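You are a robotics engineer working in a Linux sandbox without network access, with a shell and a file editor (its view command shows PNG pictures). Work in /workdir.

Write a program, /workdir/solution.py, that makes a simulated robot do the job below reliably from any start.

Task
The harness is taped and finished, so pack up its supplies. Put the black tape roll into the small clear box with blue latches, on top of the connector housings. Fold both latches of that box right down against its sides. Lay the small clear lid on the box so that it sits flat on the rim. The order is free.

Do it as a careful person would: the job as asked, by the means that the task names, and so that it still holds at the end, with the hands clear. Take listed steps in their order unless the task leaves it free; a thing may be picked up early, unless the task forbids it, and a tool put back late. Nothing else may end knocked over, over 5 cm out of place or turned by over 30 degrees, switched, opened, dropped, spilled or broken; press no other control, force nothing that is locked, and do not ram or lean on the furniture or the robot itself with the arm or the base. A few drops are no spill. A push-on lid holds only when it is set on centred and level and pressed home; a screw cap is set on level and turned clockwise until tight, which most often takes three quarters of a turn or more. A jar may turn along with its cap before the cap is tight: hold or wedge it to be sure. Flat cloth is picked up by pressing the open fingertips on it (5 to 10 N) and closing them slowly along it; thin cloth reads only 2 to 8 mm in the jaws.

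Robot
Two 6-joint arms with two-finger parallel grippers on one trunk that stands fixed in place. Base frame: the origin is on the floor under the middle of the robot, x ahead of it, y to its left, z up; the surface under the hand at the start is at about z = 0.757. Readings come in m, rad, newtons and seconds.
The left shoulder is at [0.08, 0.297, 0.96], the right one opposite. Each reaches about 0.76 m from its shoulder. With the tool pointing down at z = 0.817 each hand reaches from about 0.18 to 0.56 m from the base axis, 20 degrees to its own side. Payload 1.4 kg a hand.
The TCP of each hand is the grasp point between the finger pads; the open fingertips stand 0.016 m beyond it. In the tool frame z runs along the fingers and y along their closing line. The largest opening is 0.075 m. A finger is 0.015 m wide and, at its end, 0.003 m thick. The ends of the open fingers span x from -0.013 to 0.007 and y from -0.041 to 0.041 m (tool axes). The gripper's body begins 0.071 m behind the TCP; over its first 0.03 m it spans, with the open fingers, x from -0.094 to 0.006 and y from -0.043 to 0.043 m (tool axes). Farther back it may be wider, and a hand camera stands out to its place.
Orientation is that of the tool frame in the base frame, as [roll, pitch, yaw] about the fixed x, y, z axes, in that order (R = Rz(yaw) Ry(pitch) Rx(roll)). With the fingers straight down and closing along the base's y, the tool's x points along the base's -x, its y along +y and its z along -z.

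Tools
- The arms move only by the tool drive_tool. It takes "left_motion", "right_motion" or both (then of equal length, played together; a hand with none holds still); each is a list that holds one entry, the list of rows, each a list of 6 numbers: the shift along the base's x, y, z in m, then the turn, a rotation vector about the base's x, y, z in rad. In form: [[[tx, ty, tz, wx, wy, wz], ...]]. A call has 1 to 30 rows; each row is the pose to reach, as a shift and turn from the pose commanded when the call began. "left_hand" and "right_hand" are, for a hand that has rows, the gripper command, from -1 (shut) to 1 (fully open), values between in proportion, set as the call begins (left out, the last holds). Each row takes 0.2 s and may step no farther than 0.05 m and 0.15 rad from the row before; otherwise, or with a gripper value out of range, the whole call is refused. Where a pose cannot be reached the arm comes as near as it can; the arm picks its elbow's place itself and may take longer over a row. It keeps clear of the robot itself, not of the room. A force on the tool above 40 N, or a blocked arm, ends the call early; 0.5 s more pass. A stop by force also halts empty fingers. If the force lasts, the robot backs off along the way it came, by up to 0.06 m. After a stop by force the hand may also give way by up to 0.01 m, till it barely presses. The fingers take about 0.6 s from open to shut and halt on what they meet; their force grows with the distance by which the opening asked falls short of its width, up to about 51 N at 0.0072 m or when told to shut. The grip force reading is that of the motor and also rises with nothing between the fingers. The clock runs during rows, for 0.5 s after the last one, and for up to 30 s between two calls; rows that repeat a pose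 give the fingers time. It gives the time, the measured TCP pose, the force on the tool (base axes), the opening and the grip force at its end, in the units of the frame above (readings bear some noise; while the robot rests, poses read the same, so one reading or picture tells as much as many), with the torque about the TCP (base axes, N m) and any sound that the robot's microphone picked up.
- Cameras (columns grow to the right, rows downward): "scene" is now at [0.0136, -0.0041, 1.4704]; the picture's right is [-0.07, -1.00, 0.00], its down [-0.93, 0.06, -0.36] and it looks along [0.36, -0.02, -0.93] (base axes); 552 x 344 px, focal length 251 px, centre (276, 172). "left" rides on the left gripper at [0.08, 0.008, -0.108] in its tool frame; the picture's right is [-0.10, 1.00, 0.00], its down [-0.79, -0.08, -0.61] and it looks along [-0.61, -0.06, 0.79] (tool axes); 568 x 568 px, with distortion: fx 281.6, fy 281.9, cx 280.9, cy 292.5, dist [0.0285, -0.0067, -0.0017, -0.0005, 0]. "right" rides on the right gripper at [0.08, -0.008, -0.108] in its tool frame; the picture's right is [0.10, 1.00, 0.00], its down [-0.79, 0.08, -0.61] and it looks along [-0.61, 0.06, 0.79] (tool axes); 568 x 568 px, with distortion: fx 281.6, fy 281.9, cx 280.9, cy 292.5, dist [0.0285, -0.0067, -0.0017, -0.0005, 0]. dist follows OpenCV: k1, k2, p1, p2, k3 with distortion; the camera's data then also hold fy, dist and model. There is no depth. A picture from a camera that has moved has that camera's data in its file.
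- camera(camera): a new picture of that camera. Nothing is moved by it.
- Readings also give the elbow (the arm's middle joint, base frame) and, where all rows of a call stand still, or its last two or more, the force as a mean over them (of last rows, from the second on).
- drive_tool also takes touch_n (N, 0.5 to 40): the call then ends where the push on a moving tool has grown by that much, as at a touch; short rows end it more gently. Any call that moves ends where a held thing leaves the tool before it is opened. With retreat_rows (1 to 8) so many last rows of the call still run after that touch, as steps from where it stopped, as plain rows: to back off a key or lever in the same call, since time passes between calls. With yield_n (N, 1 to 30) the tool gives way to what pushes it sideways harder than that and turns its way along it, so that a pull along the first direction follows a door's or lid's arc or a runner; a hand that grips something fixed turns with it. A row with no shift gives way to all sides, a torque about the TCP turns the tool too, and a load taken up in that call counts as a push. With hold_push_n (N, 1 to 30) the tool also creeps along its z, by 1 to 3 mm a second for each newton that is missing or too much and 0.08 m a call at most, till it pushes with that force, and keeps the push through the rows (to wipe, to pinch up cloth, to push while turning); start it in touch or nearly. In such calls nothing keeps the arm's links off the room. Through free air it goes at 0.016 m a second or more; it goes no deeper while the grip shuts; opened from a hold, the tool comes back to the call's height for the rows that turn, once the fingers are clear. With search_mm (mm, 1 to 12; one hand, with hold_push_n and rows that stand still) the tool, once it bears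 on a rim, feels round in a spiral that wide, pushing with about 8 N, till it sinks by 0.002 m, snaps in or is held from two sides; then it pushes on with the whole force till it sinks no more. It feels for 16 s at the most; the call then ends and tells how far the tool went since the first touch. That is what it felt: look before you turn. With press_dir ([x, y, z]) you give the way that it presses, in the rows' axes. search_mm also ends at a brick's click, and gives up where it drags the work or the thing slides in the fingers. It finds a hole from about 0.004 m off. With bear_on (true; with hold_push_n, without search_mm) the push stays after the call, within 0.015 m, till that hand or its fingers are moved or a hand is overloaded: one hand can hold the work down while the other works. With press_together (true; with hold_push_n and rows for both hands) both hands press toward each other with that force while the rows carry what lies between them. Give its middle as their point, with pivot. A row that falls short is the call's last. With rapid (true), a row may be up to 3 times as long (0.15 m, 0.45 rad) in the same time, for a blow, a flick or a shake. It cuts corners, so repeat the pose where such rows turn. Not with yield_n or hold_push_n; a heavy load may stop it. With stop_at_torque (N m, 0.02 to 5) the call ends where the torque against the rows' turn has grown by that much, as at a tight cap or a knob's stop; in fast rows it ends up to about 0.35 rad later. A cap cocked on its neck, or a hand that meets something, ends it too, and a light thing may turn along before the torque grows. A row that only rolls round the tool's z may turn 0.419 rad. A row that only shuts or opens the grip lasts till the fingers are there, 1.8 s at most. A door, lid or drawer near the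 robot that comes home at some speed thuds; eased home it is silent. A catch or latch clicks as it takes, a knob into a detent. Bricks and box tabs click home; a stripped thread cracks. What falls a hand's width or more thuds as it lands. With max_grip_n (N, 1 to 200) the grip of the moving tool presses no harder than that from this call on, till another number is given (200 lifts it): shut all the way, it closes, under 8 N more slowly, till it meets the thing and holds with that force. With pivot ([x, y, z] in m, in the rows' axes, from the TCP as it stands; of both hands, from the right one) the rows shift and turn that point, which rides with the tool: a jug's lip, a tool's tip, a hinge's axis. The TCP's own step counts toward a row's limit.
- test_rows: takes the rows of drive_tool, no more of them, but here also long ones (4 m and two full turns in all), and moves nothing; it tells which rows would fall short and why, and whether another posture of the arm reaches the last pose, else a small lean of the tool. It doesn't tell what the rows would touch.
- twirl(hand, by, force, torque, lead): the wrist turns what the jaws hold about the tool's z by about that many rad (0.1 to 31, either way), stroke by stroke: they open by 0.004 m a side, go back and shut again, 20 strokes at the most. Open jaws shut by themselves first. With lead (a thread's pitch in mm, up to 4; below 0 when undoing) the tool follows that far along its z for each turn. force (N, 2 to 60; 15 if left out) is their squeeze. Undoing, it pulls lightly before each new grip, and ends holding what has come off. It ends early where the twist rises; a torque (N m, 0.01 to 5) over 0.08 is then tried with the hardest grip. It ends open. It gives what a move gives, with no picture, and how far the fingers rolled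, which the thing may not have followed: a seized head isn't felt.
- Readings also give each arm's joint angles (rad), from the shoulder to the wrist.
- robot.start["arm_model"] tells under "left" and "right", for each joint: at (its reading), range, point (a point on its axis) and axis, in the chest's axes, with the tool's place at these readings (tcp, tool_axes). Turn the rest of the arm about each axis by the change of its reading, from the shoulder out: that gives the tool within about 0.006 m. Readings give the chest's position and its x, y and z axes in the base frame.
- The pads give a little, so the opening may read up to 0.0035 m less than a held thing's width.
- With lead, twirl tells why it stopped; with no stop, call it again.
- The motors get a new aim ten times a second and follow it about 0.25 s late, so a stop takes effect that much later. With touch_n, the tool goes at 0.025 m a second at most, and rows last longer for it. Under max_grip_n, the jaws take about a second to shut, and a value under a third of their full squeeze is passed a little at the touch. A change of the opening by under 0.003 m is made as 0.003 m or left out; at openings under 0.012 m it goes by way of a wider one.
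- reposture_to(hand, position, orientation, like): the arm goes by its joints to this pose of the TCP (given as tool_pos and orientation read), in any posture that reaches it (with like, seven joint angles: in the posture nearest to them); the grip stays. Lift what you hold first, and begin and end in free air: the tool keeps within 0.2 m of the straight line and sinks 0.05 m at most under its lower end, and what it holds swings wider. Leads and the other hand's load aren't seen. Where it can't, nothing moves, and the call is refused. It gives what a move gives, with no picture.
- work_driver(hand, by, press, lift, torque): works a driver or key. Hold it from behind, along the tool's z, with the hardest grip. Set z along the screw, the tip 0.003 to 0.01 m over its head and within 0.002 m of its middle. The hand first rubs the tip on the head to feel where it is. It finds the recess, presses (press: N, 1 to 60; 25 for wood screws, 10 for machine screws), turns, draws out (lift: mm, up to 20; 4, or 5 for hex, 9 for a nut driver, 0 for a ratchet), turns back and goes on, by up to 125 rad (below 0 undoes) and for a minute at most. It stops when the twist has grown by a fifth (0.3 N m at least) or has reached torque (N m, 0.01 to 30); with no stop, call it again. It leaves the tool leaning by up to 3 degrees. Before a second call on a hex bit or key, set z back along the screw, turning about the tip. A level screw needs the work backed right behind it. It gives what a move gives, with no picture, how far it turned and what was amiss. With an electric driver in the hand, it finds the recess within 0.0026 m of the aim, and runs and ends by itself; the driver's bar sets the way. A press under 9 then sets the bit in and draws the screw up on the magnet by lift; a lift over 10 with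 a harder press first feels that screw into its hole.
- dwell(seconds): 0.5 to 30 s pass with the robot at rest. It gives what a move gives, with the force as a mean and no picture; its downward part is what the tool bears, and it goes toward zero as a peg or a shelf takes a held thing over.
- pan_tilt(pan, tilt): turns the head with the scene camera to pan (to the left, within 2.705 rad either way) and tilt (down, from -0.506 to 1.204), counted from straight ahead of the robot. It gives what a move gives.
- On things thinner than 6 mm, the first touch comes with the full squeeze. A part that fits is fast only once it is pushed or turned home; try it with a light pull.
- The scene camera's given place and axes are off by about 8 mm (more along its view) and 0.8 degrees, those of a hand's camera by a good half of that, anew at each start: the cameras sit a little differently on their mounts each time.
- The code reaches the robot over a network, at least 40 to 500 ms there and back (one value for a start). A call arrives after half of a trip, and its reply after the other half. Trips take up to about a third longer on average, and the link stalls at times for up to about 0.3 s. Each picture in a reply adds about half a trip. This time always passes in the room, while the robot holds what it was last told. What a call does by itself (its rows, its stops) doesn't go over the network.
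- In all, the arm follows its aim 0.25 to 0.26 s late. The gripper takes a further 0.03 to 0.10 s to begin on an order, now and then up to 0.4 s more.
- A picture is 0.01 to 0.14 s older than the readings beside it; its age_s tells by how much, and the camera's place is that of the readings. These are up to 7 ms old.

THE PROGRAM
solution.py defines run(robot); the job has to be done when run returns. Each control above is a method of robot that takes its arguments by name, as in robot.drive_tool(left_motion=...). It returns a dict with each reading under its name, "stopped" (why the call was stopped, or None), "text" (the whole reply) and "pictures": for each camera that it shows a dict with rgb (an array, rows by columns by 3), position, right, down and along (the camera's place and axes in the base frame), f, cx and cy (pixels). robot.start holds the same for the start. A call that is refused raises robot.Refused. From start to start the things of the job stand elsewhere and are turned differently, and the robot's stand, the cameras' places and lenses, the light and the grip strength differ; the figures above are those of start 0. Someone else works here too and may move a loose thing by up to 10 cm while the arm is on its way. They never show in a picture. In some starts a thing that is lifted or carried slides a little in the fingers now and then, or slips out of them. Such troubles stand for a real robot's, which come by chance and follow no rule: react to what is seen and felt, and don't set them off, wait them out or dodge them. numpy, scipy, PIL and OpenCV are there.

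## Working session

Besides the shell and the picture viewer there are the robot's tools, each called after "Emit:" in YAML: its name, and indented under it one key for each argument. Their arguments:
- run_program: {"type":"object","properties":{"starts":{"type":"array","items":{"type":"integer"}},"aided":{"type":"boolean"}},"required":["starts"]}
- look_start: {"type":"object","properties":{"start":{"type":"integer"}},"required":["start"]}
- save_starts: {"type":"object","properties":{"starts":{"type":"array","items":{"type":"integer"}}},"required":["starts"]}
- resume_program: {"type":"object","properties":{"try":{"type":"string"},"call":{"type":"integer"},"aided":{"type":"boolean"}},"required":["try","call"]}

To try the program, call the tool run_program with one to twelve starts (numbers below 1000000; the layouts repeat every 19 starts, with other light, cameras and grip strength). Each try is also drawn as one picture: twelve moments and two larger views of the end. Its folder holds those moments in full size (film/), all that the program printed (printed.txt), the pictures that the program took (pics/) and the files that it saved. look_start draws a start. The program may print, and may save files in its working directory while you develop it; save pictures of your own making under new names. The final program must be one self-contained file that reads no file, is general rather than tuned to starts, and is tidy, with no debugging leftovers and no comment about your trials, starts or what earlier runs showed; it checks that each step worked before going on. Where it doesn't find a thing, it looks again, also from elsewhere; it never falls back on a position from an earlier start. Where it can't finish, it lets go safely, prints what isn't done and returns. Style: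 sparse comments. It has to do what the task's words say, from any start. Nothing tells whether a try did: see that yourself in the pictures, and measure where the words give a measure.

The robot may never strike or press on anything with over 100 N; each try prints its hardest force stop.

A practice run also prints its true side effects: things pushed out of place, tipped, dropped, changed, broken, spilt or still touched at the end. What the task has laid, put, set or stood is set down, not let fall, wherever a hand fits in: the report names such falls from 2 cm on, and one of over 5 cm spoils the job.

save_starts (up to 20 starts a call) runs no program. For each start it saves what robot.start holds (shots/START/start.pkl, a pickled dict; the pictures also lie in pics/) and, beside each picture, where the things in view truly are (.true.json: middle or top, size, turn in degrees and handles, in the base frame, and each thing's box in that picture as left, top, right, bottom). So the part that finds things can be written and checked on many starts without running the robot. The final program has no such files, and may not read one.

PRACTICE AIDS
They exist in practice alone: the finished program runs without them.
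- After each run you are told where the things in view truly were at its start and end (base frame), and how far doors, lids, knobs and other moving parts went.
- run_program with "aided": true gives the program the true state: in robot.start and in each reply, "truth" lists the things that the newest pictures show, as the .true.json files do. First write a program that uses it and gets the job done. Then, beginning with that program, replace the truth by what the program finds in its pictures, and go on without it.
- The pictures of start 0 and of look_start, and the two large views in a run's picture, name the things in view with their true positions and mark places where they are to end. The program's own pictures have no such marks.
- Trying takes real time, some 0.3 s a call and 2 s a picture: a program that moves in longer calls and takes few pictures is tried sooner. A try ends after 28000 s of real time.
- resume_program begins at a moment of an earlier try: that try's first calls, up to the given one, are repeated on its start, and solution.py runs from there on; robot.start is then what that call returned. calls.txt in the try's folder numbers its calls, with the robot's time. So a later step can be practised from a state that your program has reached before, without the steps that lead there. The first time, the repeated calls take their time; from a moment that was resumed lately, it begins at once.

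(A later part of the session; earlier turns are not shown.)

```bash
cd /workdir && ls && ls src && wc -l src/* && cat dev/build.sh dev/final.sh && cat src/g_things.py
```

```text
cal
dev
pics
runs
shots
solution.py
src
start0
a_geom.py
b_kin.py
c_body.py
d_view.py
e_calib.py
f_box.py
g_things.py
h_rig.py
i_plan.py
j_job.py
   68 src/a_geom.py
   99 src/b_kin.py
   75 src/c_body.py
  121 src/d_view.py
  238 src/e_calib.py
  239 src/f_box.py
  233 src/g_things.py
  243 src/h_rig.py
  260 src/i_plan.py
  460 src/j_job.py
 2036 total
#!/bin/bash
# dev/build.sh xN : experiment build
cd /workdir; cat src/[a-z]_*.py dev/x_common.py dev/$1.py > solution.py; python3 -c "import ast;ast.parse(open('solution.py').read())"
#!/bin/bash
cd /workdir; cat src/[a-z]_*.py | grep -v "^\s*LOG(" > solution.py; python3 -c "import ast;ast.parse(open('solution.py').read())"; awk 'length>120{print FILENAME": "FNR": "length}' solution.py; wc -l solution.py


# ---------------------------------------------------------------- finding the tape, the lid and what is in the way

TAPE_RADIUS, TAPE_HEIGHT, CORE_RADIUS = 0.03, 0.0185, 0.018
LID_HALF, LID_HEIGHT, LID_RIB = np.array([0.0605, 0.078]), 0.02, 0.005
TESTER_HEIGHT = 0.085


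def climb(score, start, steps):
    """The arguments near start at which a score is highest."""
    simplex = np.r_[[np.zeros(len(steps))], np.eye(len(steps))]
    best = optimize.minimize(lambda x: -score(start + x * steps), simplex[0], method="Nelder-Mead",
                             options=dict(initial_simplex=simplex, xatol=0.03, fatol=1e-4, maxfev=80 * len(steps)))
    return start + best.x * steps


def tan(view):
    c = relative(view)
    return np.clip((c[..., 0] - c[..., 2]) + 0.3 * (c[..., 1] - 0.4), -0.1, 0.5)


def darkness(view):
    return np.clip(0.9 - relative(view).max(2), 0, 0.4)


def brightness(view):
    return relative(view).mean(2)


class Tape:
    """The roll, lying flat: the middle of its top face, and its size."""

    def __init__(self, top, scale=1.0):
        self.top, self.scale = top, scale

    def obstacle(self):
        def distance(points):
            return np.maximum(np.linalg.norm((points - self.top)[..., :2], axis=-1) - TAPE_RADIUS * self.scale,
                              points[..., 2] - self.top[2])

        return distance

    def balls(self):
        middles = [self.top - 0.009 * Z + 0.021 * self.scale * level(k * np.pi / 5) for k in range(10)]
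        return np.c_[middles, np.full(10, 0.014)]

    def agreement(self, views):
        """How clearly the card core stands out from the tape round it."""
        ring = np.array([level(angle) for angle in np.linspace(0, 2 * np.pi, 48, endpoint=False)])
        radii = self.scale * CORE_RADIUS + np.array([-0.0006, 0.0006, -0.0035, 0.0035])
        total = weight = 0
        for view in views:
            on_core, beside = np.vsplit(view.sample(tan, self.top + radii[:, None, None] * ring), 2)
            excess, near = on_core - beside, np.linalg.norm(self.top - view.t) ** -2
            total, weight = total + near * np.nansum(excess, 1), weight + near * np.isfinite(excess).sum(1)
        return np.mean(total / (weight + 0.1 * np.mean(weight) + 1e-9))

    def greyness(self, views):
        """How light the black of the roll looks. Under the lid it is about twice as light."""
        ring = self.top + 0.024 * self.scale * np.array([[level(k * np.pi / 12) for k in range(24)]])
        values = np.array([view.sample(brightness, ring) for view in views])
        return np.percentile(np.r_[0.3, values[np.isfinite(values)]], 25)

    def refined(self, views, steps=(0.002, 0.002, 0.002, 0.03)):
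        x = climb(lambda x: Tape(x[:3], x[3]).agreement(views), np.r_[self.top, self.scale], np.array(steps))
        return Tape(x[:3], x[3])

    def nearby(self, view, reach):
        """The roll as one view has it, within a reach of where it is expected."""
        tops = self.top + grid(np.zeros(3), reach, 0.0015).reshape(-1, 3) @ view.R.T
        best = max((Tape(top, self.scale) for top in tops), key=lambda tape: tape.agreement([view]))
        return best.refined([view], (0.002, 0.002, 0.002, 0))


def spot_tape(views, middle, reach):
    """Rough place of the roll with its top at the height of middle, or None."""
    points = grid(middle, reach, 0.002)
    card, dark = blend(views, tan, points)[0], blend(views, darkness, points)[0]

    def roll(x, y):
        r = np.hypot(x, y)[35:-35, 35:-35]
        wound = (r > 0.023) & (r < 0.029)
        yield card, versus(np.abs(r - CORE_RADIUS) < 0.0025, wound)
        yield dark, 0.5 * wound / wound.sum()

    score, offset, _ = best_match(roll, 0.002, [0])
    return Tape(middle + offset) if score > 0.08 else None


def find_tape(views, table, box, expected):
    """The roll where it is expected, in the box or on the table; or None."""
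    if expected and (tape := expected.refined(views, (0.002, 0.002, 0.001, 0))).agreement(views) > 0.05:
        return tape
    places = (box.centre + (HOUSINGS + TAPE_HEIGHT) * Z, 0.07), (np.r_[0.53, -0.1, table + TAPE_HEIGHT], 0.4)
    found = [tape.refined(views) for place in places if (tape := spot_tape(views, *place))]
    return max((tape for tape in found if tape.agreement(views) > 0.06), default=None,
               key=lambda tape: tape.agreement(views))


def tint(view):
    """The faint green of clear plastic over the table, about 1; NaN where something else is behind it."""
    c = np.log(relative(view) + 0.05)
    red, green, blue = np.moveaxis(cv2.blur(c, (5, 5)), 2, 0)
    plain = (np.abs(red - green) < 0.06) & (np.abs((red + green) / 2 - blue - 0.05) < 0.13) & (green > -0.6)
    return np.where(plain, c @ [-23, 44, -23], np.nan)


class Lid:
    """The lid, lying level: the middle of its underside, its turn, and the box that it lies on, if any."""

    def __init__(self, centre, yaw, box=None):
        self.centre, self.yaw, self.axes, self.box = centre, yaw, rot(yaw * Z), box

    def obstacle(self):
        whole = block(self.centre + LID_HEIGHT / 2 * Z, self.axes, np.r_[LID_HALF, LID_HEIGHT / 2])
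        hollow = block(self.centre, self.axes, np.r_[LID_HALF - LID_RIB, np.inf])
        return lambda points: np.maximum(whole(points), -hollow(points))

    def balls(self):
        places = np.array(list(itertools.product(np.linspace(-1, 1, 5), np.linspace(-1, 1, 6), [1])))
        middles = self.centre + places * np.r_[LID_HALF - 0.008, LID_HEIGHT / 2] @ self.axes.T
        return np.c_[middles, np.full(len(places), 0.014)]

    def steps(self, views, shifts, gap, width):
        """Sums and weights of the fall in tint across the outline, by shift, side and piece of the side.

        Shifts are a millimetre apart. On the box, only the sides that are turned away from a camera stand out.
        """
        outs = np.array([level(self.yaw + k * np.pi / 2) for k in range(4)])
        sides = np.tile(LID_HALF, 2)[:, None] * outs
        across = shifts[0] + (np.arange(len(shifts) + 2 * width + gap - 1) - width - (gap + 1) / 2) / 1000
        along = np.linspace(-0.8, 0.8, 64)[:, None] * np.roll(sides, 1, 0)[:, None]
        total, weight = np.zeros((2, len(shifts), 4, 8))
        for view in views:
            far = ((view.t - self.centre - sides) * outs).sum(1) < 0.01
            edges = self.centre + sides + np.where(far, 0.9 * LID_HEIGHT, np.nan if self.box else 0)[:, None] * Z
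            points = ((edges + across[:, None, None] * outs)[:, :, None] + along).reshape(-1, 64, 3)
            values = view.sample(tint, points) + (view.sample(self.box.blind_spots, points) if self.box else 0)
            patches = np.lib.stride_tricks.sliding_window_view(values.reshape(-1, 4, 8, 8), width, axis=0)
            count = np.isfinite(patches).sum((3, 4))
            means = np.nansum(patches, (3, 4)) / np.where(count > 4 * width, count, np.nan)
            falls = np.clip(means[:len(shifts)] - means[-len(shifts):], -1, 1)
            near = np.linalg.norm(self.centre - view.t) ** -2
            total += near * np.nan_to_num(falls)
            weight += near * np.isfinite(falls)
        return total, weight

    def agreement(self, views, shifts):
        """How sharply the tint ends at the outline, for shifts along each of the two axes."""
        total, weight = ((sums[:, :2] + sums[::-1, 2:]).sum(2) for sums in self.steps(views, shifts, 1, 4))
        return total / (weight + 0.3 * weight.max() + 1e-9)

    def contrast(self, views, pick=min):
        """How clearly the lid stands out along the fainter of its axes, with one of each two opposite sides picked."""
        (total,), (weight,) = self.steps(views, [0], 5, 8)
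        return min(pick([np.median(t[w > 0] / w[w > 0]) for t, w in zip(total[k::2], weight[k::2])
                         if np.count_nonzero(w) > 1], default=0.0) for k in (0, 1))

    def matches(self, other):
        return np.linalg.norm(self.centre - other.centre) < 0.006 and abs(np.sin(self.yaw - other.yaw)) < 0.07

    def nearby(self, views, reach, turn):
        """The score and the place of the lid within a reach and a turn of where it is expected."""
        shifts, found = np.arange(-reach, reach + 0.0005, 0.001), []
        for angle in np.linspace(-turn, turn, 17):
            lid = Lid(self.centre, self.yaw + angle, self.box)
            scores = lid.agreement(views, shifts) - 2 * np.abs(shifts)[:, None] - 0.1 * abs(angle)
            centre = lid.centre + lid.axes[:, :2] @ shifts[scores.argmax(0)]
            found.append((scores.max(0), Lid(centre, lid.yaw, self.box)))
        scores, lid = max(found, key=lambda option: option[0].sum())
        return scores.min(), lid


def spot_lid(views, middle, reach, others):
    """Rough place of the lid with its underside at the height of middle."""
    points = grid(middle + 0.01 * Z, reach, 0.003)
    tinted, count = blend(views, tint, points)
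    seen = (count > 0) & (np.min([distance(points) for distance in others], axis=0) > 0.003)
    around = [cv2.GaussianBlur(image.astype(float), (0, 0), 3) for image in (tinted * seen, seen)]
    detail = np.clip(tinted - around[0] / np.maximum(around[1], 1e-3), -0.6, 0.6) * seen

    def corners(x, y):
        def side(across, along, half):
            beyond, beside = across - half[0], np.abs(along) < 0.8 * half[1]
            return versus(beside & (np.abs(beyond + 0.004) < 0.004), beside & (np.abs(beyond - 0.009) < 0.005))

        for a, b in itertools.product((1, -1), repeat=2):
            yield detail, side(a * x, y, LID_HALF) + side(b * y, x, LID_HALF[::-1])

    _, offset, yaw = best_match(corners, 0.003, np.arange(0, np.pi, 0.05))
    return Lid(middle + offset, yaw)


def seated(box):
    return Lid(box.rim(), box.yaw, box)


def find_lid(views, table, box, others, on_box):
    """The lid, on the box or else on the table; or None."""
    if on_box:
        lid = seated(box).nearby(views, 0.045, 0.48)[1]
    else:
        lid = spot_lid(views, np.r_[0.45, -0.05, table], 0.4, others + [box.obstacle()])
    score, lid = lid.nearby(views, 0.008, 0.08)
    return lid if score > 0.14 and (on_box or score + lid.contrast(views) > 0.42) else None


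def slate(view):
    """Pixels of the dark blue-grey of the tester's case."""
    red, green, blue = np.moveaxis(cv2.GaussianBlur(relative(view), (0, 0), 1.5), 2, 0)
    return (blue < 0.6) & (blue > 1.14 * red) & (green < 1.08 * blue) & (green > 0.75 * blue)


def find_tester(views, table, known):
    """The tester as an obstacle: the hull of the sides that face the robot, where nothing known stands."""
    step, reach, middle = 0.004, 0.44, np.r_[WORK_AREA[:2] + [0.25, -0.1], table]
    points = grid(middle + 0.005 * Z, reach, step)
    free = np.min([distance(points) for distance in known], axis=0) > 0.003
    sides = ndimage.binary_opening((blend(views, slate, points)[0] > 0.55) & free, np.ones((4, 4)))
    labels = ndimage.label(ndimage.binary_dilation(sides, iterations=6))[0] * sides
    taken = np.zeros(sides.shape, np.uint8)
    if sides.any():
        fill_hull(taken, np.argwhere(labels == np.bincount(labels[sides]).argmax())[:, ::-1])
    field = ndimage.distance_transform_edt((taken == 0) | ~free) * step if sides.any() else np.ones(sides.shape)

    def distance(points):
        cells = np.nan_to_num((points[..., :2] - middle[:2] + reach) / step)
        beside = ndimage.map_coordinates(field, np.moveaxis(cells, -1, 0), order=1, cval=1.0)
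        above = points[..., 2] - table - TESTER_HEIGHT
        return np.where(above > 0, np.hypot(beside, above), np.where(beside > 0, beside, above))

    return distance
```

```bash
cd /workdir && cat src/j_job.py
```

```text
# ---------------------------------------------------------------- the job

ROUNDS = 20
Carried = collections.namedtuple("Carried", "arm thing grasp width held")


class Job:
    def __init__(self, robot):
        self.rig = Rig(robot)
        self.arms, self.rng = self.rig.arms, self.rig.rng
        self.table = WORK_AREA[2]
        self.box = self.home = self.tape = self.lid = self.tester = None
        self.holder = self.carried = self.way = None
        self.tape_greyness = self.lid_contrast = None
        self.at_box = self.packed = self.seen_twice = False
        self.surveyed, self.lost, self.flat, self.false_alarms = [], True, np.zeros(2, bool), 0

    def others(self, apart_from=None, floor=0.012):
        """Obstacles other than the box. The floor allows for the leads and small parts that lie about."""
        absent = (None, apart_from, self.carried and self.carried.thing)
        things = [thing.obstacle() for thing in (self.tape, self.lid) if thing not in absent]
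        return [slab(self.table + floor), CHEST, self.tester, *things]

    def everything(self, apart_from=None, floor=0.012):
        return self.others(apart_from, floor) + self.box.blocks()

    def anything(self):
        """Obstacles while it is not known where things are."""
        return [slab(self.table + 0.06), CHEST]

    def park(self, arm, blocks=None):
        if np.abs(arm.q - arm.rest).max() > 0.1:
            arm.travel(arm.rest, blocks or self.everything())

    def clear_away(self, arm):
        if arm.tip[2] < self.table + 0.085:
            arm.relax()
            if not len(arm.load):
                arm.open(arm.width + 0.02)
                arm.withdraw(-0.025 * arm.pose[1][:, 2])
            arm.withdraw(max(self.table + 0.095 - arm.tip[2], 0.01) * Z)
        if not len(arm.load):
            self.park(arm, self.anything())

    def let_go(self):
        """Open, raise and park the hands, except that one which carries a thing keeps it."""
        if self.carried:
            arm, held = self.carried.arm, self.carried.held
            if not len(arm.load) or abs(arm.width - held) > 0.5 * held:
                self.forget_load()
        for arm in 2 * sorted(self.arms, key=lambda arm: arm is self.holder):
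            with contextlib.suppress(Setback):  # the other arm may have to make room first
                self.clear_away(arm)
        self.holder = None

    # ------------------------------------------------------------ looking

    def look_round(self, arm, targets, count, steep=False):
        views = []
        for q in viewpoints(arm, targets, count, self.anything(), self.rng, steep):
            arm.travel(q, self.anything(), 1)
            views.append(arm.look())
        self.park(arm, self.anything())
        return views

    def survey(self):
        """Look at the table from many postures, and fit the arms' errors and the table's height to the pictures."""
        self.rig.call("pan_tilt", pan=0, tilt=0.95)
        box = spot_box([self.rig.overview()], self.table)
        middle = box.centre if box else WORK_AREA
        views = self.look_round(self.rig.left, [middle, middle, WORK_AREA - 0.1 * X], 12)
        views += self.look_round(self.rig.right, [middle, WORK_AREA - [0.12, 0.13, 0], WORK_AREA + [0.07, -0.2, 0]], 15)
        table = calibrate(views, [arm.chain for arm in self.arms])
        if table is None:
            for arm in self.arms:
                arm.chain.error = ERROR_MEAN.copy()
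            raise Setback("the pictures do not fit together")
        self.table, self.surveyed = table, views
        return views

    def look_again(self):
        anywhere = [np.r_[self.rng.uniform(0.35, 0.68), self.rng.uniform(-0.4, 0.3), self.table] for _ in range(3)]
        places = [self.box and self.box.centre, self.tape and self.tape.top, self.lid and self.lid.centre]
        if self.carried:
            places = 3 * places[:1]
        targets = [np.r_[place[:2], self.table + 0.01] for place in places if place is not None]
        targets += anywhere if len(targets) < 3 or self.lost else []
        free = [arm for arm in self.arms if not len(arm.load)]
        return [view for arm in free for view in self.look_round(arm, targets, len(targets) + 1, not self.lost)]

    def observe_box(self, views):
        old, box = self.box, find_box(views, self.table, self.box, bare=not (self.packed or self.carried))
        LOG('observe', self, views, box)
        if box is None:
            raise Setback("the box was not found")
        moved = np.linalg.norm(box.centre - old.centre) if old else np.inf
        if moved > 0.03 and not self.at_box:
            self.home = box  # it stays where someone else has put it
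        if moved > 0.008:
            self.false_alarms = 0
        if self.packed:
            self.tape = Tape(following((self.tape.top, DOWN), old, box)[0], self.tape.scale)
        self.flat &= box.folded > FOLDED
        box.folded[self.flat] = np.pi
        self.box, self.at_box = box, False

    def observe_loose_things(self, views):
        if not self.packed:
            self.tape = find_tape(views, self.table, self.box, self.tape)
            self.packed = self.tape and self.box.obstacle()(self.tape.top) < -0.01
            self.tape_greyness = self.tape and self.tape.greyness(views)
        tape = [self.tape.obstacle()] if self.tape else []
        self.tester = self.tester or find_tester(self.surveyed, self.table, tape + [self.box.obstacle()])
        before, covered = self.lid, self.packed and self.tape.greyness(views) > 1.55 * self.tape_greyness
        self.lid = find_lid(views, self.table, self.box, [self.tester] + tape, covered)
        self.lid_contrast = self.lid and self.lid.contrast(views)
        self.seen_twice = self.lid and before and self.lid.matches(before)
        LOG('observed', self, views)
        if not (self.tape and self.lid):
            raise Setback(f"the {'lid' if self.tape else 'tape'} was not found")

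    def observe(self):
        """Find out how everything stands."""
        views = self.look_again() if self.surveyed else self.survey()
        self.lost = True
        self.observe_box(views)
        LOG('observed' if self.carried else 'nothing', self, views)
        if not self.carried:
            self.observe_loose_things(views)
        self.lost = False

    def go_to(self, way):
        arm, other = way.arm, self.rig.other(way.arm)
        self.way = way
        if other is not self.holder:
            self.park(other)
        arm.travel(way.q[0], self.everything(), None if self.carried else opening(way.width))

    def check_box(self, view, folds=(0.02, 0.02)):
        """Fit the box to one view. If that fails again after two full looks found the box unmoved, they prevail."""
        box = self.box.refined([view], [0.004, 0.004, 0.0005, 0.03, 0, *folds])
        LOG('check', self, view, box)
        if box.fits([view], bare=True):
            self.box = box
        elif self.false_alarms < 2:
            self.false_alarms += 1
            raise Setback("the box is not as it was expected")
        else:
            self.false_alarms = 0

    def come_to(self, way):
        """Bring a hand to the start of a way at the box, look, and return the poses for the box as it stands."""
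        old, self.at_box = self.box, bool(self.holder)
        self.go_to(way)
        self.check_box(way.arm.look())
        if np.linalg.norm(self.box.centre - old.centre) > 0.015:
            raise Setback("the box has moved")
        poses, self.at_box = [following(pose, old, self.box) for pose in way.poses], True
        way.arm.settle(poses[0], 0.003)
        return poses

    # ------------------------------------------------------------ the box and its latches

    def take_box(self, way):
        arm, poses = way.arm, self.come_to(way)
        arm.slide(poses[1], step=0.01)
        arm.settle(poses[1], 0.002)
        self.holder = arm
        arm.shut(30)
        LOG('took', self, arm)
        if not 0.001 < arm.width < 0.006:
            raise Setback("the fingers missed the wall of the box")
        return poses

    def leave_box(self):
        if self.holder:
            self.park(self.rig.other(self.holder))
            arm, self.holder = self.holder, None
            arm.relax()
            arm.open(0.024)
            arm.withdraw(0.04 * Z)

    def move_box(self, centre, yaw):
        self.leave_box()
        goal = Box(np.r_[centre[:2], self.box.centre[2]], yaw, self.box.scale, self.box.folded)
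        found = ranked(way for arm in self.arms for way in moving_ways(arm, self.box, self.others(), goal))
        if not found:
            raise Setback("the box cannot be turned")
        arm, grasp = found[0].arm, self.take_box(found[0])[1]
        box = self.box
        stages = [Box(box.centre + s * (goal.centre - box.centre), box.yaw + s * wrap(yaw - box.yaw, np.pi), box.scale,
                      box.folded) for s in np.linspace(0.2, 1, 5)]
        arm.slide(*[following(grasp, box, stage) for stage in stages], step=0.004)
        self.box = stages[-1]
        self.leave_box()
        self.check_box(arm.look())

    def hold_box(self, work, side):
        """Hold the box down so that the other hand can work on a latch. Returns the way of that hand."""
        cost, way, hold = paired(self.arms, work, self.box, self.others(), side)
        if self.holder:
            standing, aimed = (self.holder.balls(q)[0] for q in (self.holder.q, self.holder.aimed_joints()))
            for option in work(self.rig.other(self.holder), self.box, self.others(), side):
                if option.cost < cost + 1 and arm_gap(option, standing, aimed) > 0.02:
                    return option
        if way is None:
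            raise Setback("a latch is out of reach")
        self.leave_box()
        old = self.box
        self.take_box(hold)
        hold.arm.push(hold.arm.q, -HOLD_DOWN * Z)
        LOG('held', self, hold.arm)
        return way._replace(poses=[following(pose, old, self.box) for pose in way.poses])

    def tilt_latch(self, side):
        way = self.hold_box(tilting_ways, side)
        arm = way.arm
        _, *arc, clear = self.come_to(way)
        arm.slide(arc[0], step=0.01)
        arm.settle(arc[0], 0.002)
        arm.shut(50)
        LOG('pinched', self, arm, side)
        if not 0.003 < arm.width < 0.014:
            raise Setback("the fingers missed a latch")
        arm.slide(*arc[1:], step=0.005)
        LOG('tilted', self, arm, side)
        across = arm.pose[1][:, 1]
        self.box = self.box.with_fold(side, np.arctan(-across[2] / (across @ self.box.out(side))))
        arm.relax()
        arm.open(way.width)
        arm.slide(clear)
        self.check_latch(arm, side, TILTED)

    def sweep_latch(self, side, least):
        way = self.hold_box(sweeping_ways, side)
        arm, holder = way.arm, self.holder
        _, first, _, last, clear = self.come_to(way)
        out, held_at = self.box.out(side), holder.tip
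        hub = shifted(last, -SWEEP_RADIUS * spoke(out, SWEEP_END))
        arm.slide(first, step=0.01)
        arm.settle(first, 0.002)
        angle, force, slid = self.box.folded[side] - 0.5, 2.5, 0.0
        while angle < SWEEP_END - 0.2 and force < (23 if angle > 2.2 else 31) and slid > -0.0085:
            goal = shifted(hub, SWEEP_RADIUS * spoke(out, min(angle + 0.35, SWEEP_END - 0.15)))
            outward = np.clip(slid / 0.01, 0, 0.45)  # against the fingertips' sliding toward the hinge
            arm.push(arm.joints_for(goal), force * spoke(out, 0.62 * angle + 2.1 - outward))
            hub, held_at = shifted(hub, (holder.tip - held_at) * [1, 1, 0]), holder.tip
            reached = arm.tip - tip_of(hub) + FLEX * force * Z
            angle, before = np.arccos(np.clip(reached[2] / (SWEEP_RADIUS + 0.003), -1, 1)), angle
            slid = SWEEP_RADIUS * np.sin(angle) - reached @ out
            LOG('press %d a %.0f o %.0f' % (force, np.degrees(angle), 1e3 * reached @ out), self, arm, side)
            force += 2.5 * (angle < before + 0.12)
        self.box = self.box.with_fold(side, min(angle, SWEEP_END))
        arm.relax()
        arm.withdraw(clear[0] - last[0] + 0.02 * Z)
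        self.check_latch(arm, side, least)
        self.leave_box()

    def squeeze_latch(self, side):
        self.leave_box()
        found = [way for arm in self.arms for way in squeezing_ways(arm, self.box, self.others(), side)[:1]]
        if not found:
            raise Setback("a latch is out of reach")
        way = min(found, key=lambda way: way.cost + 0.3 * np.abs(way.q[0] - way.arm.q).max())
        arm = way.arm
        _, bite, rolled, clear = self.come_to(way)
        for _ in range(4):
            arm.slide(bite, step=0.01)
            arm.settle(bite, 0.002)
            arm.shut(100, 0.0145)
            LOG('bite', self, arm, side)
            if arm.width < 0.024:
                break
            arm.slide(rolled, step=0.002)
            LOG('rolled', self, arm, side)
            arm.open(way.width)
        else:
            raise Setback("a latch does not give way")
        self.box = self.box.with_fold(side, max(self.box.folded[side], 2.9))
        arm.open(0.04)
        above_lip = shifted(rolled, 0.008 * Z)
        arm.slide(above_lip, step=0.01)
        arm.settle(above_lip, 0.0015)
        arm.shut(100)
        LOG('flat', self, arm, side)
        if not 0.008 < arm.width < 0.0145:
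            raise Setback("a latch was not squeezed flat")
        self.box, self.flat[side] = self.box.with_fold(side, np.pi), True
        arm.open(0.04)
        arm.slide(clear)
        self.check_box(arm.look())

    def check_latch(self, arm, side, fold):
        self.check_box(arm.look(), 0.02 + 0.2 * np.eye(2)[side])
        if self.box.folded[side] < fold:
            raise Setback("a latch did not go far enough")

    def fold_latches(self):
        while sides := [side for side in (0, 1) if not self.flat[side]]:
            side = min(sides, key=lambda side: latch_cost(self.arms, self.box, self.others(), side))
            if turn := handiest_turn(self.arms, self.box, self.others(), side):
                self.move_box(self.box.centre, self.box.yaw + turn)
            if self.box.folded[side] < TILTED:
                self.tilt_latch(side)
            for enough, least in (SWEPT + 0.3, TILTED), (SWEPT + 0.3, TILTED), (SWEPT, SWEPT):
                if self.box.folded[side] < enough:
                    self.sweep_latch(side, least)
            self.squeeze_latch(side)

    def box_astray(self):
        return (abs(wrap(self.box.yaw - self.home.yaw, np.pi)) > 0.3
                or np.linalg.norm(self.box.centre - self.home.centre) > 0.03)

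    # ------------------------------------------------------------ the tape and the lid

    def reach_for(self, thing, taking_ways, putting_ways):
        """Bring a hand over a thing. Returns its way and what it sees from there."""
        blocks, others = self.everything(thing, -0.005), self.others(thing)
        way = best_taking((way for arm in self.arms for way in taking_ways(arm, thing, blocks)),
                          lambda way: putting_ways(way.arm, thing, way.poses[1], way.width, self.box, others))
        if way is None:
            raise Setback("a thing is out of reach")
        self.go_to(way)
        return way, way.arm.look()

    def pick_up(self, thing, way, poses, force, widths):
        arm, (over, grasp) = way.arm, poses
        arm.settle(over, 0.002)
        arm.slide(between(over, grasp, 0.45), step=0.008)
        arm.settle(between(over, grasp, 0.45), 0.002)
        arm.slide(grasp, step=0.008)
        arm.settle(grasp, 0.0015)
        arm.shut(force)
        LOG('grasped', self, arm)
        if not widths[0] < arm.width < widths[1]:
            raise Setback("the fingers missed what they were to take")
        p, R = arm.pose
        p = p + (tip_of(grasp) - arm.tip) @ R[:, 1] * R[:, 1]  # the jaws centre the thing between them
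        balls = thing.balls()
        arm.load = np.c_[(balls[:, :3] - p) @ R, balls[:, 3]]
        self.carried = Carried(arm, thing, (p, grasp[1]), way.width, arm.width)
        arm.slide(over, step=0.008)

    def way_down(self, putting_ways):
        arm, thing, grasp, width, _ = self.carried
        found = putting_ways(arm, thing, grasp, width, self.box, self.others())
        if not found:
            self.put_back()
            raise Setback("the box is out of reach")
        return found[0]

    def forget_load(self):
        self.carried.arm.load, self.carried = NO_LOAD, None

    def release(self):
        arm, width = self.carried.arm, self.carried.width
        self.forget_load()
        arm.relax()
        arm.slide(shifted(arm.pose, 0.004 * Z), step=ROW_SHIFT, grip=opening(width))  # rising, the tips drag nothing
        arm.open(width)
        arm.withdraw(0.05 * Z)

    def put_back(self):
        arm, grasp = self.carried.arm, self.carried.grasp
        arm.travel(arm.chain.reading(*shifted(grasp, 0.025 * Z)), self.everything())
        arm.slide(grasp, step=0.005)
        self.release()

    def empty_hands(self):
        if self.carried:
            with contextlib.suppress(Setback):
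                self.put_back()
            self.let_go()

    def pack_tape(self):
        if not self.carried:
            old = self.tape
            way, view = self.reach_for(old, tape_taking_ways, tape_putting_ways)
            self.tape = old.nearby(view, 0.0165)
            LOG('tape', self, view, old)
            if self.tape.agreement([view]) < 0.06:
                raise Setback("the tape has moved")
            self.pick_up(self.tape, way, [shifted(pose, self.tape.top - old.top) for pose in way.poses], 25,
                         (0.048, 0.072) if way.width == WIDEST else (0.007, 0.026))
        arm, (_, down) = self.carried.arm, self.come_to(self.way_down(tape_putting_ways))
        arm.slide(shifted(down, 0.012 * Z), step=0.015)
        arm.slide(shifted(down, -0.002 * Z), step=0.004)
        arm.settle(down, 0.003)
        LOG('lowered', self, arm)
        self.release()
        self.tape = Tape(self.box.centre + (HOUSINGS + TAPE_HEIGHT) * Z, self.tape.scale)

    def lay_lid(self):
        if not self.carried:
            if self.lid.box and not self.seen_twice:
                return  # a lid that is on the box is only shifted after a second look
            way, view = self.reach_for(self.lid, lid_taking_ways, lid_putting_ways)
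            seen = self.lid.nearby([view], 0.01, 0.06)[1]
            LOG('lid', self, view, (seen.contrast([view], max) / self.lid_contrast, seen))
            if not self.lid.box and seen.contrast([view], max) < 0.4 * self.lid_contrast:
                raise Setback("the lid is not where it was seen")
            self.pick_up(self.lid, way, way.poses, 25, (0.002, 0.009))
        way = self.way_down(lid_putting_ways)
        arm, down = way.arm, way.poses[1]
        if apart(arm.pose, way.poses[0])[0] > 0.025:
            self.go_to(way)
            view = arm.look(clear_load=True)
            LOG('tape', self, view, self.tape.nearby(view, 0.0045))
            if self.tape.nearby(view, 0.0045).agreement([view]) < 0.03:
                return  # the box cannot be made out through the lid: the other hand has to look first
        arm.slide(way.poses[0], step=0.005)
        arm.slide(shifted(down, 0.005 * Z), step=0.005)
        arm.settle(shifted(down, 0.005 * Z), 0.001)
        LOG('over', self, arm)
        arm.slide(shifted(down, -0.002 * Z), step=0.002)
        arm.settle(shifted(down, min(arm.pose[0][2] - down[0][2], 0) * Z), 0.001)
        LOG('home', self, arm)
        self.release()
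        self.lid = seated(self.box)

    # ------------------------------------------------------------ the whole

    def undone(self):
        """What remains to be done, in order: what is amiss, and the step that mends it."""
        box, covered = self.box, self.lid and self.lid.box
        steps = [(self.flat.all(), "the latches are not both folded down", self.fold_latches),
                 (not box or covered or self.carried or not self.box_astray(), "the box is not back in its place",
                  lambda: self.move_box(self.home.centre, self.home.yaw)),
                 (self.packed, "the tape is not in the box", self.pack_tape),
                 (covered and self.lid.matches(seated(box)), "the lid does not sit on the rim", self.lay_lid)]
        return [step[1:] for step in steps if not step[0]]

    def work(self):
        """Look, mend the first thing that is amiss, and look again, till all is well or the rounds are spent."""
        for _ in range(ROUNDS):
            try:
                self.way = None
                self.let_go()
                if self.lost:
                    self.empty_hands()
                self.observe()
                if not self.undone():
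                    return
                self.undone()[0][1]()
                self.false_alarms = 0
            except (Setback, ValueError, IndexError, cv2.error) as setback:
                print(f"Setback: {setback}.")
                if self.way:
                    self.way.arm.shunned.append(self.way.q[0])
        self.let_go()
        self.empty_hands()


def run(robot):
    job = Job(robot)
    job.work()
    for amiss, _ in job.undone():
        print(f"Not done: {amiss}.")
```

```bash
cd /workdir && cat dev/t98.py dev/t99.py dev/x12.py dev/x_common.py; cat src/d_view.py
```

```text
exec(open('/workdir/dev/load.py').read())
part=int(sys.argv[1]);cv2.setNumThreads(1)
runs=sorted(f.split('/')[1] for f in glob.glob('runs/*/obs0_seen.pkl'))
runs=[r for r in runs if int(r[:3])>=54][part::2]
_bm=best_match;M=[0]
def best_match(*a):
    r=_bm(*a); M[0]=r[0]; return r
out=[]
for run in runs:
  for n in range(22):
    if run in('066_start318','066_start343') and n>5: break
    S=[s for s in load_seen(run,'obs%d'%n) if s[0]=='obs']
    if not S: continue
    V=[s[1] for s in S];T,O,D=S[-1][2:]
    if len(V)<7 or T['small box lid']['centre'][2]-D['table0']>0.02 or not D['job'].get('tape') or not D['tester']: continue
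    box=Box(None,0);box.__dict__.update(D['job']['box'][1]);table=D['job']['table']
    tester=find_tester([],table,[slab(0)])
    for c,v in zip(tester.__closure__,D['tester']): c.cell_contents=v
    tape=Tape(**D['job']['tape'][1]);tl=true_lid(T,box);row=[]
    for extra in ([],[block(tl.centre,tl.axes,np.r_[LID_HALF+0.025,0.1])]):
        l=spot_lid(V,np.r_[0.45,-0.05,table],0.4,[tester,tape.obstacle(),box.obstacle()]+extra);sc,l=l.nearby(V,0.008,0.08)
        row.append(np.r_[lid_err(l,tl),M[0],sc,l.contrast(V),l.contrast(V,max)])
    out.append((run,n,*row))
pickle.dump(out,open(f'dev/lid_{part}.pkl','wb'))
import pickle,sys,numpy as np
np.set_printoptions(precision=2,suppress=True,linewidth=190)
L=sorted(sum((pickle.load(open(f'dev/lid_{p}.pkl','rb')) for p in (0,1)),[]),key=lambda o:o[:2])
good=lambda r: np.hypot(*r[:2])<7 and abs(r[2])<4
P=np.array([o[2] for o in L if good(o[2])]);N=np.array([o[3] for o in L])
print(len(L),len(P));print('pos',np.percentile(P[:,3:],[0,2,10,50],axis=0).T);print('neg',np.percentile(N[:,3:],[50,90,98,100],axis=0).T)
for o in L:
    if not good(o[2]): print('wrong',o[0],o[1],o[2])
for name,w in (('old',[0,1,1,0]),('match',[1,0,0,0]),('m+s',[1,1,0,0]),('m+2s',[1,2,0,0]),('s+max',[0,1,0,1]),('s+mean',[0,1,.5,.5]),('2s+mean',[0,2,.5,.5]),('all',[1,2,.5,.5]),('m+2s+max',[1,2,0,1])):
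    p,n=np.sort(P[:,3:]@w),np.sort(N[:,3:]@w)[::-1];print(name,p[:6],n[:6])


def run(robot):
    import io, contextlib, traceback
    seed_truth(robot); MODEL[0] = {k: robot.start[k] for k in ('arm_model', 'chest position')}; QUIET[0] = True
    job = Job(robot)
    with open('log.txt', 'w') as log, contextlib.redirect_stdout(log):
        try: job.work()
        except Exception: print('Setback CRASH', traceback.format_exc())
    print([l[l.index('Setback') + 9:].strip()[:70] for l in open('log.txt') if 'Setback' in l], [u[0] for u in job.undone()], rel('small box lid'))


# ---- dev helpers
import pickle, time, os
np.set_printoptions(precision=4, suppress=True, linewidth=170)
TRUTH = {}
_call = Rig.call
def _logged(self, control, **a):
    r = _call(self, control, **a)
    for t in r.get('truth', []) or []:
        TRUTH[t['name']] = t
    self.last = r
    self.lastF = {**getattr(self, 'lastF', {}), **{h: r[h + '_force'] for h in HANDS if h + '_force' in r}}
    self.ncalls = getattr(self, 'ncalls', 0) + 1
    if r.get('stopped'): print('   STOPPED', control, r['stopped'])
    for l in r.get('text', '').split('\n'):
        if l.strip() and not l.startswith(('left_', 'right_', 'time', 'chest', 'head pan', 'left joints allow', 'right joints allow', 'stops so far')) and control != 'camera': print('   TEXT', self.ncalls, l[:260])
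    return r
Rig.call = _logged
def seed_truth(robot):
    for t in robot.start.get('truth', []) or []: TRUTH[t['name']] = t
def tr(*ns):
    return ' | '.join(k[:11] + ' ' + ' '.join(str(t[f]) for f in (('now',) if 'now' in t else ('centre', 'yaw', 'tilt', 'foot_top_z')) if f in t) for n in ns for k, t in TRUTH.items() if n in k)
def save_state(rig, name, **extra):
    pickle.dump(dict(arms=[(a.chain.error, a.aim, a.slack) for a in rig.arms], model=MODEL[0], truth=TRUTH, **extra), open(name, 'wb'))
MODEL = [None]
def load_state(robot, name):
    D = pickle.load(open(name, 'rb'))
    for k, v in D['model'].items(): robot.start.setdefault(k, v)
    rig = Rig(robot)
    for a, (e, aim, s) in zip(rig.arms, D['arms']): a.chain.error, a.aim, a.slack = np.r_[e, np.zeros(len(ERROR_MEAN) - len(e))], aim, s
    TRUTH.update(D['truth']); MODEL[0] = D['model']
    return rig, D
def _nm(c): return None if c is None else ('left' if c.points[0][1] > 0 else 'right')
def dump_views(views):
    return [dict(v.__dict__, chain=_nm(v.chain), cache={}, postures=[(_nm(c), q, w) for c, q, w in v.postures]) for v in views]
def undump_views(L, chains):
    out = []
    for d in L:
        v = View.__new__(View); v.load = (); v.__dict__.update(d); v.chain = chains.get(d['chain']); v.cache = {}
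        if 'postures' in d: v.postures = [(chains[c], q, w) for c, q, w in d['postures']]
        else: v.postures = [(c, v.q if c is v.chain else c.solve(np.array([0.2, 0.5 * sg, 1.0]), tool(0.5 * sg)), 0.075) for c, sg in zip(chains.values(), (1, -1))]
        out.append(v)
    return out
def resume(robot):
    """Job at the end of the saved survey of this start."""
    S = robot.__dict__.get('S', -1)
    if S < 0:
        T = {t['name']: t for t in robot.start['truth']}
        c = np.array(T['small parts box']['centre'])
        S = min(range(19), key=lambda s: np.linalg.norm(np.array(CENTRES[s]) - c[:2]))
    rig, D = load_state(robot, f'/workdir/cal/{S}.pkl')
    for a in rig.arms:
        if a.astray(): a.aim = a.read
    job = Job(robot); job.rig, job.arms, job.table = rig, rig.arms, D['table']
    job.views = undump_views(D['views'], {a.name: a.chain for a in rig.arms})[:-1]
    job.survey = lambda: setattr(job, 'surveyed', job.views) or job.views
    global LOG
    L, LOG = LOG, lambda *a: None
    job.observe(); LOG = L
    b = TRUTH['small parts box']; OFF[:] = job.box.centre - np.r_[b['centre'][:2], b['foot_top_z'][0]]
    TABLE0[0] = b['foot_top_z'][0]
    print('start', S)
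    return job
OFF = np.zeros(3)
QUIET = [False]
def true_folds(box):
    L = [TRUTH[n + ' latch of the small parts box'] for n in ('left', 'right')]
    if (np.array(L[0]['pivot']) - L[1]['pivot']) @ box.out(0) < 0: L = L[::-1]
    return np.array([180 - l['now'] for l in L])
def box_err(box):
    b = TRUTH['small parts box']
    return 'err %.0f %.0f %.1f' % (*(box.centre - OFF - b['centre'])[:2] * 1e3, np.degrees(wrap(box.yaw - np.radians(b['yaw']), np.pi)))
def rel(name):
    b, t = TRUTH['small parts box'], TRUTH[name]
    d = (np.array(t['centre']) - b['centre']) @ rot(np.radians(b['yaw']) * Z) * 1e3
    return '%s %.0f %.0f z %.0f yaw %.0f tilt %s' % (name[-4:], d[0], d[1], 1e3 * (t['centre'][2] - TABLE0[0]), wrap(t['yaw'] - b['yaw'], 180), t['tilt'])
TABLE0 = [0]
SEEN = []
FELT = []
def plain(o):
    return {k: bool(v) if k == 'box' else v for k, v in o.__dict__.items()}
def keep(label, view, job):
    import copy
    SEEN.append((label, dump_views([view])[0], copy.deepcopy({k: v for k, v in TRUTH.items() if 'housing' not in k}), {k: copy.deepcopy(plain(getattr(job, k))) for k in ('box', 'tape', 'lid') if getattr(job, k)}))
def LOG(label, job, a=None, b=None):
    if label == 'nothing': return
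    if label == 'eased':
        print('eased %.0f %.1f;' % (a[0] * 1e3, a[1] * 1e3), end=' '); return
    if isinstance(a, View): keep(label, a, job)
    t = TRUTH['small parts box']
    if label == 'observe':
        n = job.nobs = getattr(job, 'nobs', -1) + 1
        if not TABLE0[0] and b:
            OFF[:] = b.centre - np.r_[t['centre'][:2], t['foot_top_z'][0]]; TABLE0[0] = t['foot_top_z'][0]
        for v in a: keep('obs', v, job)
        if b: print('obs%d %d %s folds %.0f %.0f true %.0f %.0f agree %s box %.0f %.0f %.0f' % (n, len(a), box_err(b), *np.degrees(b.folded), *true_folds(b), b.agreement(a)[1].round(2), *np.array(t['centre'][:2]) * 1e3, t['yaw']))
        else: snapshot(job, 'obs%d' % n)
        return
    if label == 'observed':
        c = np.array(TRUTH['insulating tape']['centre']) + OFF; T = TRUTH['small box lid']; d = np.array(T['centre']) + OFF
        print('  tape', job.tape and '%s %.2f' % (((job.tape.top - c) * 1e3).round(), job.tape.agreement(a)), 'lid', job.lid and '%s %.1f %s' % (((job.lid.centre - d) * 1e3).round(), np.degrees(wrap(heading(job.lid.axes[:, 0]) - np.radians(T['yaw']), np.pi)), '%.2f %.2f' % (job.lid.nearby(a, 0.002, 0.01)[0], job.lid.contrast(a))), '| true', rel('insulating tape'), rel('small box lid'))
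        snapshot(job, 'obs%d' % job.nobs)
        return
    if label == 'check':
        print('chk %s folds %.0f %.0f true %.0f %.0f agree %s box %.0f %.0f %.0f' % (box_err(b), *np.degrees(b.folded), *true_folds(b), b.agreement([a], True)[1].round(2), *np.array(t['centre'][:2]) * 1e3, t['yaw']))
        return
    if label == 'tape':
        c = np.array(TRUTH['insulating tape']['centre']) + OFF
        print('tape', *[x and (((x.top - c) * 1e3).round(), round(float(x.agreement([a])), 3)) for x in (b, job.tape)], rel('insulating tape'))
        return
    if label == 'lid':
        T = TRUTH['small box lid']; c = np.array(T['centre']) + OFF
        print('lid', round(b[0], 2), *[x and (((x.centre - c) * 1e3).round(), round(float(np.degrees(wrap(x.yaw - np.radians(T['yaw']), np.pi / 2))), 1)) for x in (b[1], job.lid)])
        return
    if QUIET[0] and label.split()[0] in ('press', 'pinched', 'took', 'held', 'tilted'):
        print(label[6:] + ';' if label[1] == 'r' else '%s %s w %.1f;' % (label, a.name[0], a.width * 1e3), end=' '); return
    keep(label, a.look(True), job); t = TRUTH['small parts box']
    s = ''
    if b is not None:
        p, R = a.pose; d = (p + R @ TIP - job.box.hinge(b)) * 1e3
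        s = 'tip %.0f %.0f folds %s' % (d @ job.box.out(b), d[2], true_folds(job.box).round())
    elif label in ('grasped', 'lowered', 'over', 'hooked', 'drawn', 'home', 'released'):
        s = 'tipz %.1f ' % (1e3 * (a.tip[2] - job.table)) + rel('small box lid' if job.packed else 'insulating tape')
    print('%-8s %s %s w %.1f F %s | box %s %s tilt %s' % (label, a.name[0], s, a.width * 1e3, np.round(job.rig.lastF.get(a.name, 0)), t['centre'][:2], t['yaw'], t['tilt']))
def snapshot(job, name):
    d = {k: (type(v).__name__, plain(v)) if isinstance(v, (Box, Tape, Lid)) else v for k, v in job.__dict__.items() if k in ('box', 'home', 'tape', 'lid', 'table', 'packed', 'flat')}
    save_state(job.rig, name + '.pkl', job=d, off=OFF, table0=TABLE0[0], S=getattr(job, 'S', None), tester=job.tester and [c.cell_contents for c in job.tester.__closure__])
    if SEEN: pickle.dump(SEEN, open(name + '_seen.pkl', 'wb')); SEEN.clear()
    print('SNAPSHOT', name, 'after', job.rig.ncalls, 'calls')
def restore(robot, path):
    rig, D = load_state(robot, path)
    job = Job(robot); job.rig, job.arms = rig, rig.arms
    for k, v in D['job'].items():
        if isinstance(v, tuple):
            o = globals()[v[0]].__new__(globals()[v[0]]); o.__dict__.update(v[1]); v = o
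        setattr(job, k, v)
    if job.lid: job.lid = Lid(job.lid.centre, heading(job.lid.axes[:, 0]), job.box if job.lid.__dict__.get('box', job.lid.__dict__.get('on_box')) else None)
    job.tester = find_tester([], job.table, [slab(0)])
    for c, v in zip(job.tester.__closure__, D['tester']): c.cell_contents = v
    job.surveyed = [None]; job.nobs = 10
    OFF[:] = D['off']; TABLE0[0] = D['table0']
    return job
CENTRES = [[0.461, 0.145], [0.495, 0.202], [0.495, 0.106], [0.545, 0.105], [0.507, 0.088], [0.528, 0.022], [0.508, -0.075], [0.582, -0.033], [0.567, 0.039], [0.505, 0.004], [0.448, 0.125], [0.446, 0.063], [0.529, 0.042], [0.5, 0.105], [0.578, 0.053], [0.519, 0.046], [0.492, 0.118], [0.477, 0.028], [0.514, -0.105]]


# ---------------------------------------------------------------- pictures

class View:
    """One picture with its camera. A hand camera's pose is corrected by its arm's errors."""

    def __init__(self, picture, arms, arm=None, load=()):
        self.rgb = np.ascontiguousarray(picture["rgb"])
        self.f = np.array([picture["f"], picture.get("fy", picture["f"])], float)
        self.centre = np.array([picture["cx"], picture["cy"]], float) - 0.5
        self.dist = np.array(picture.get("dist", np.zeros(5)), float)
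        self.read_t = np.array(picture["position"], float)
        self.read_R = square_up(np.c_[picture["right"], picture["down"], picture["along"]])
        self.postures = [(a.chain, a.q, a.width) for a in arms]
        self.chain, self.load = arm and arm.chain, load
        if arm:
            self.q, self.slack, self.tool_pose, self.width = arm.q, arm.slack, arm.read, arm.width
        self.t, self.R = self.predicted()[:2]
        self.cache = {}

    def mounted(self):
        e = self.chain.error
        return self.read_t + self.tool_pose[1] @ e[MOUNT_SHIFT], self.read_R @ rot(e[MOUNT_TURN])

    def predicted(self):
        """The camera's pose by the arm's errors, and its derivative (turn, shift) by them."""
        if self.chain is None:
            return self.read_t, self.read_R, None
        t, R, points, axes = self.chain.carry(self.q, self.slack, *self.mounted())
        joint = np.r_[axes.T, np.cross(axes, t - points).T]
        J = np.zeros((6, len(ERROR_MEAN)))
        J[:, OFFSET], J[:, SAG], J[:, PLAY] = joint, joint * self.chain.gravity(self.q), joint * self.slack
        J[:3, MOUNT_TURN], J[3:, MOUNT_SHIFT], J[3:, FOOT_SHIFT] = R, self.tool_pose[1], np.eye(3)
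        return t, R, J

    def pixels(self, local):
        """Pixels of points in the camera's frame; far outside the picture for what it cannot see."""
        depth = np.maximum(local[..., 2], 1e-3)
        x, y = local[..., 0] / depth, local[..., 1] / depth
        r2 = np.minimum(x * x + y * y, 4.0)
        k1, k2, p1, p2, k3 = self.dist
        radial = 1 + r2 * (k1 + r2 * (k2 + r2 * k3))
        u = x * radial + 2 * p1 * x * y + p2 * (r2 + 2 * x * x)
        v = y * radial + 2 * p2 * x * y + p1 * (r2 + 2 * y * y)
        uv = np.stack([u, v], -1) * self.f + self.centre
        return np.where((r2 < 4.0)[..., None] & (local[..., 2:] > 0.01), uv, -1e4)

    def project(self, points):
        return self.pixels((np.asarray(points) - self.t) @ self.R)

    def project_tool(self, points):
        """Pixels of points given in the frame of the camera's own tool."""
        (p, R), (t, axes) = self.tool_pose, self.mounted()
        return self.pixels((p + points @ R.T - t) @ axes)

    def normalised(self, uv):
        K = np.array([[self.f[0], 0, self.centre[0]], [0, self.f[1], self.centre[1]], [0, 0, 1]])
        return cv2.undistortPoints(np.asarray(uv, float).reshape(-1, 1, 2), K, self.dist).reshape(-1, 2)

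    def free(self, margin=4):
        """Mask of the pixels that the robot does not hide."""
        hidden = np.zeros(self.rgb.shape[:2], np.uint8)
        if self.chain:
            for side in (-1, 1):
                sections = [[[x, side * (self.width / 2 + y), z] for x in (edge, 0.006) for y in (0, t)]
                            for z, edge, t in np.r_[FINGER, [[-0.07, -0.092, 0.024]]]]
                for pair in zip(sections, sections[1:]):
                    fill_hull(hidden, self.project_tool(np.concatenate(pair)))
            rail = itertools.product((-0.094, 0.007), (-0.042, 0.042), (-0.064, -0.11))
            fill_hull(hidden, self.project_tool(np.array(list(rail))))
            hidden[-60:] = 1
            for ball in self.load:
                fill_hull(hidden, self.project_tool(ball[:3] + ball[3] * BALL))
        for chain, q, width in self.postures:
            centres, radii = arm_balls(chain, q, width)
            first = len(radii) - UPPER_ARM if chain is self.chain else 0
            for centre, radius in zip(centres[first:], radii[first:]):
                fill_hull(hidden, self.project(centre + (radius + 0.004) * BALL))
        return cv2.dilate(hidden, cv2.getStructuringElement(cv2.MORPH_ELLIPSE, (2 * margin + 1,) * 2)) == 0

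    def layer(self, measure):
        """An image made by measure(view), NaN where the robot is in the way."""
        if measure not in self.cache:
            if "free" not in self.cache:
                self.cache["free"] = self.free()
            self.cache[measure] = measure(self).astype(np.float32)
            self.cache[measure][~self.cache["free"]] = np.nan
        return self.cache[measure]

    def sample(self, measure, points):
        """Values of a layer at a two-dimensional array of points; NaN where they are not seen."""
        uv = self.project(points).astype(np.float32)
        return cv2.remap(self.layer(measure), uv, None, cv2.INTER_LINEAR, borderValue=(np.nan,) * 4)


BALL = unit([v for v in itertools.product((-1, 0, 1), repeat=3) if any(v)])


def fill_hull(image, pixels):
    pixels = pixels[pixels[:, 0] > -5000]
    if len(pixels) > 2:
        cv2.fillConvexPoly(image, cv2.convexHull(np.round(pixels).astype(np.int32)), 1)


def grid(centre, reach, step):
    """A level square of points about a centre, indexed by x then y."""
    steps = np.arange(-round(reach / step), round(reach / step) + 1) * step
    return centre + steps[:, None, None] * X + steps[:, None] * Y


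def blend(views, measure, points):
    """Mean of a layer over the views that see each point, near ones counting more, and how many do."""
    total = weight = count = 0
    for view in views:
        values = view.sample(measure, points)
        seen = np.isfinite(values)
        near = (view.t[2] - points[..., 2]) / np.linalg.norm(points - view.t, axis=-1) ** 3
        near = near.reshape(near.shape + (1,) * (values.ndim - 2)) * seen
        total, weight, count = total + np.nan_to_num(values) * near, weight + near, count + seen
    return total / np.maximum(weight, 1e-9), count
```

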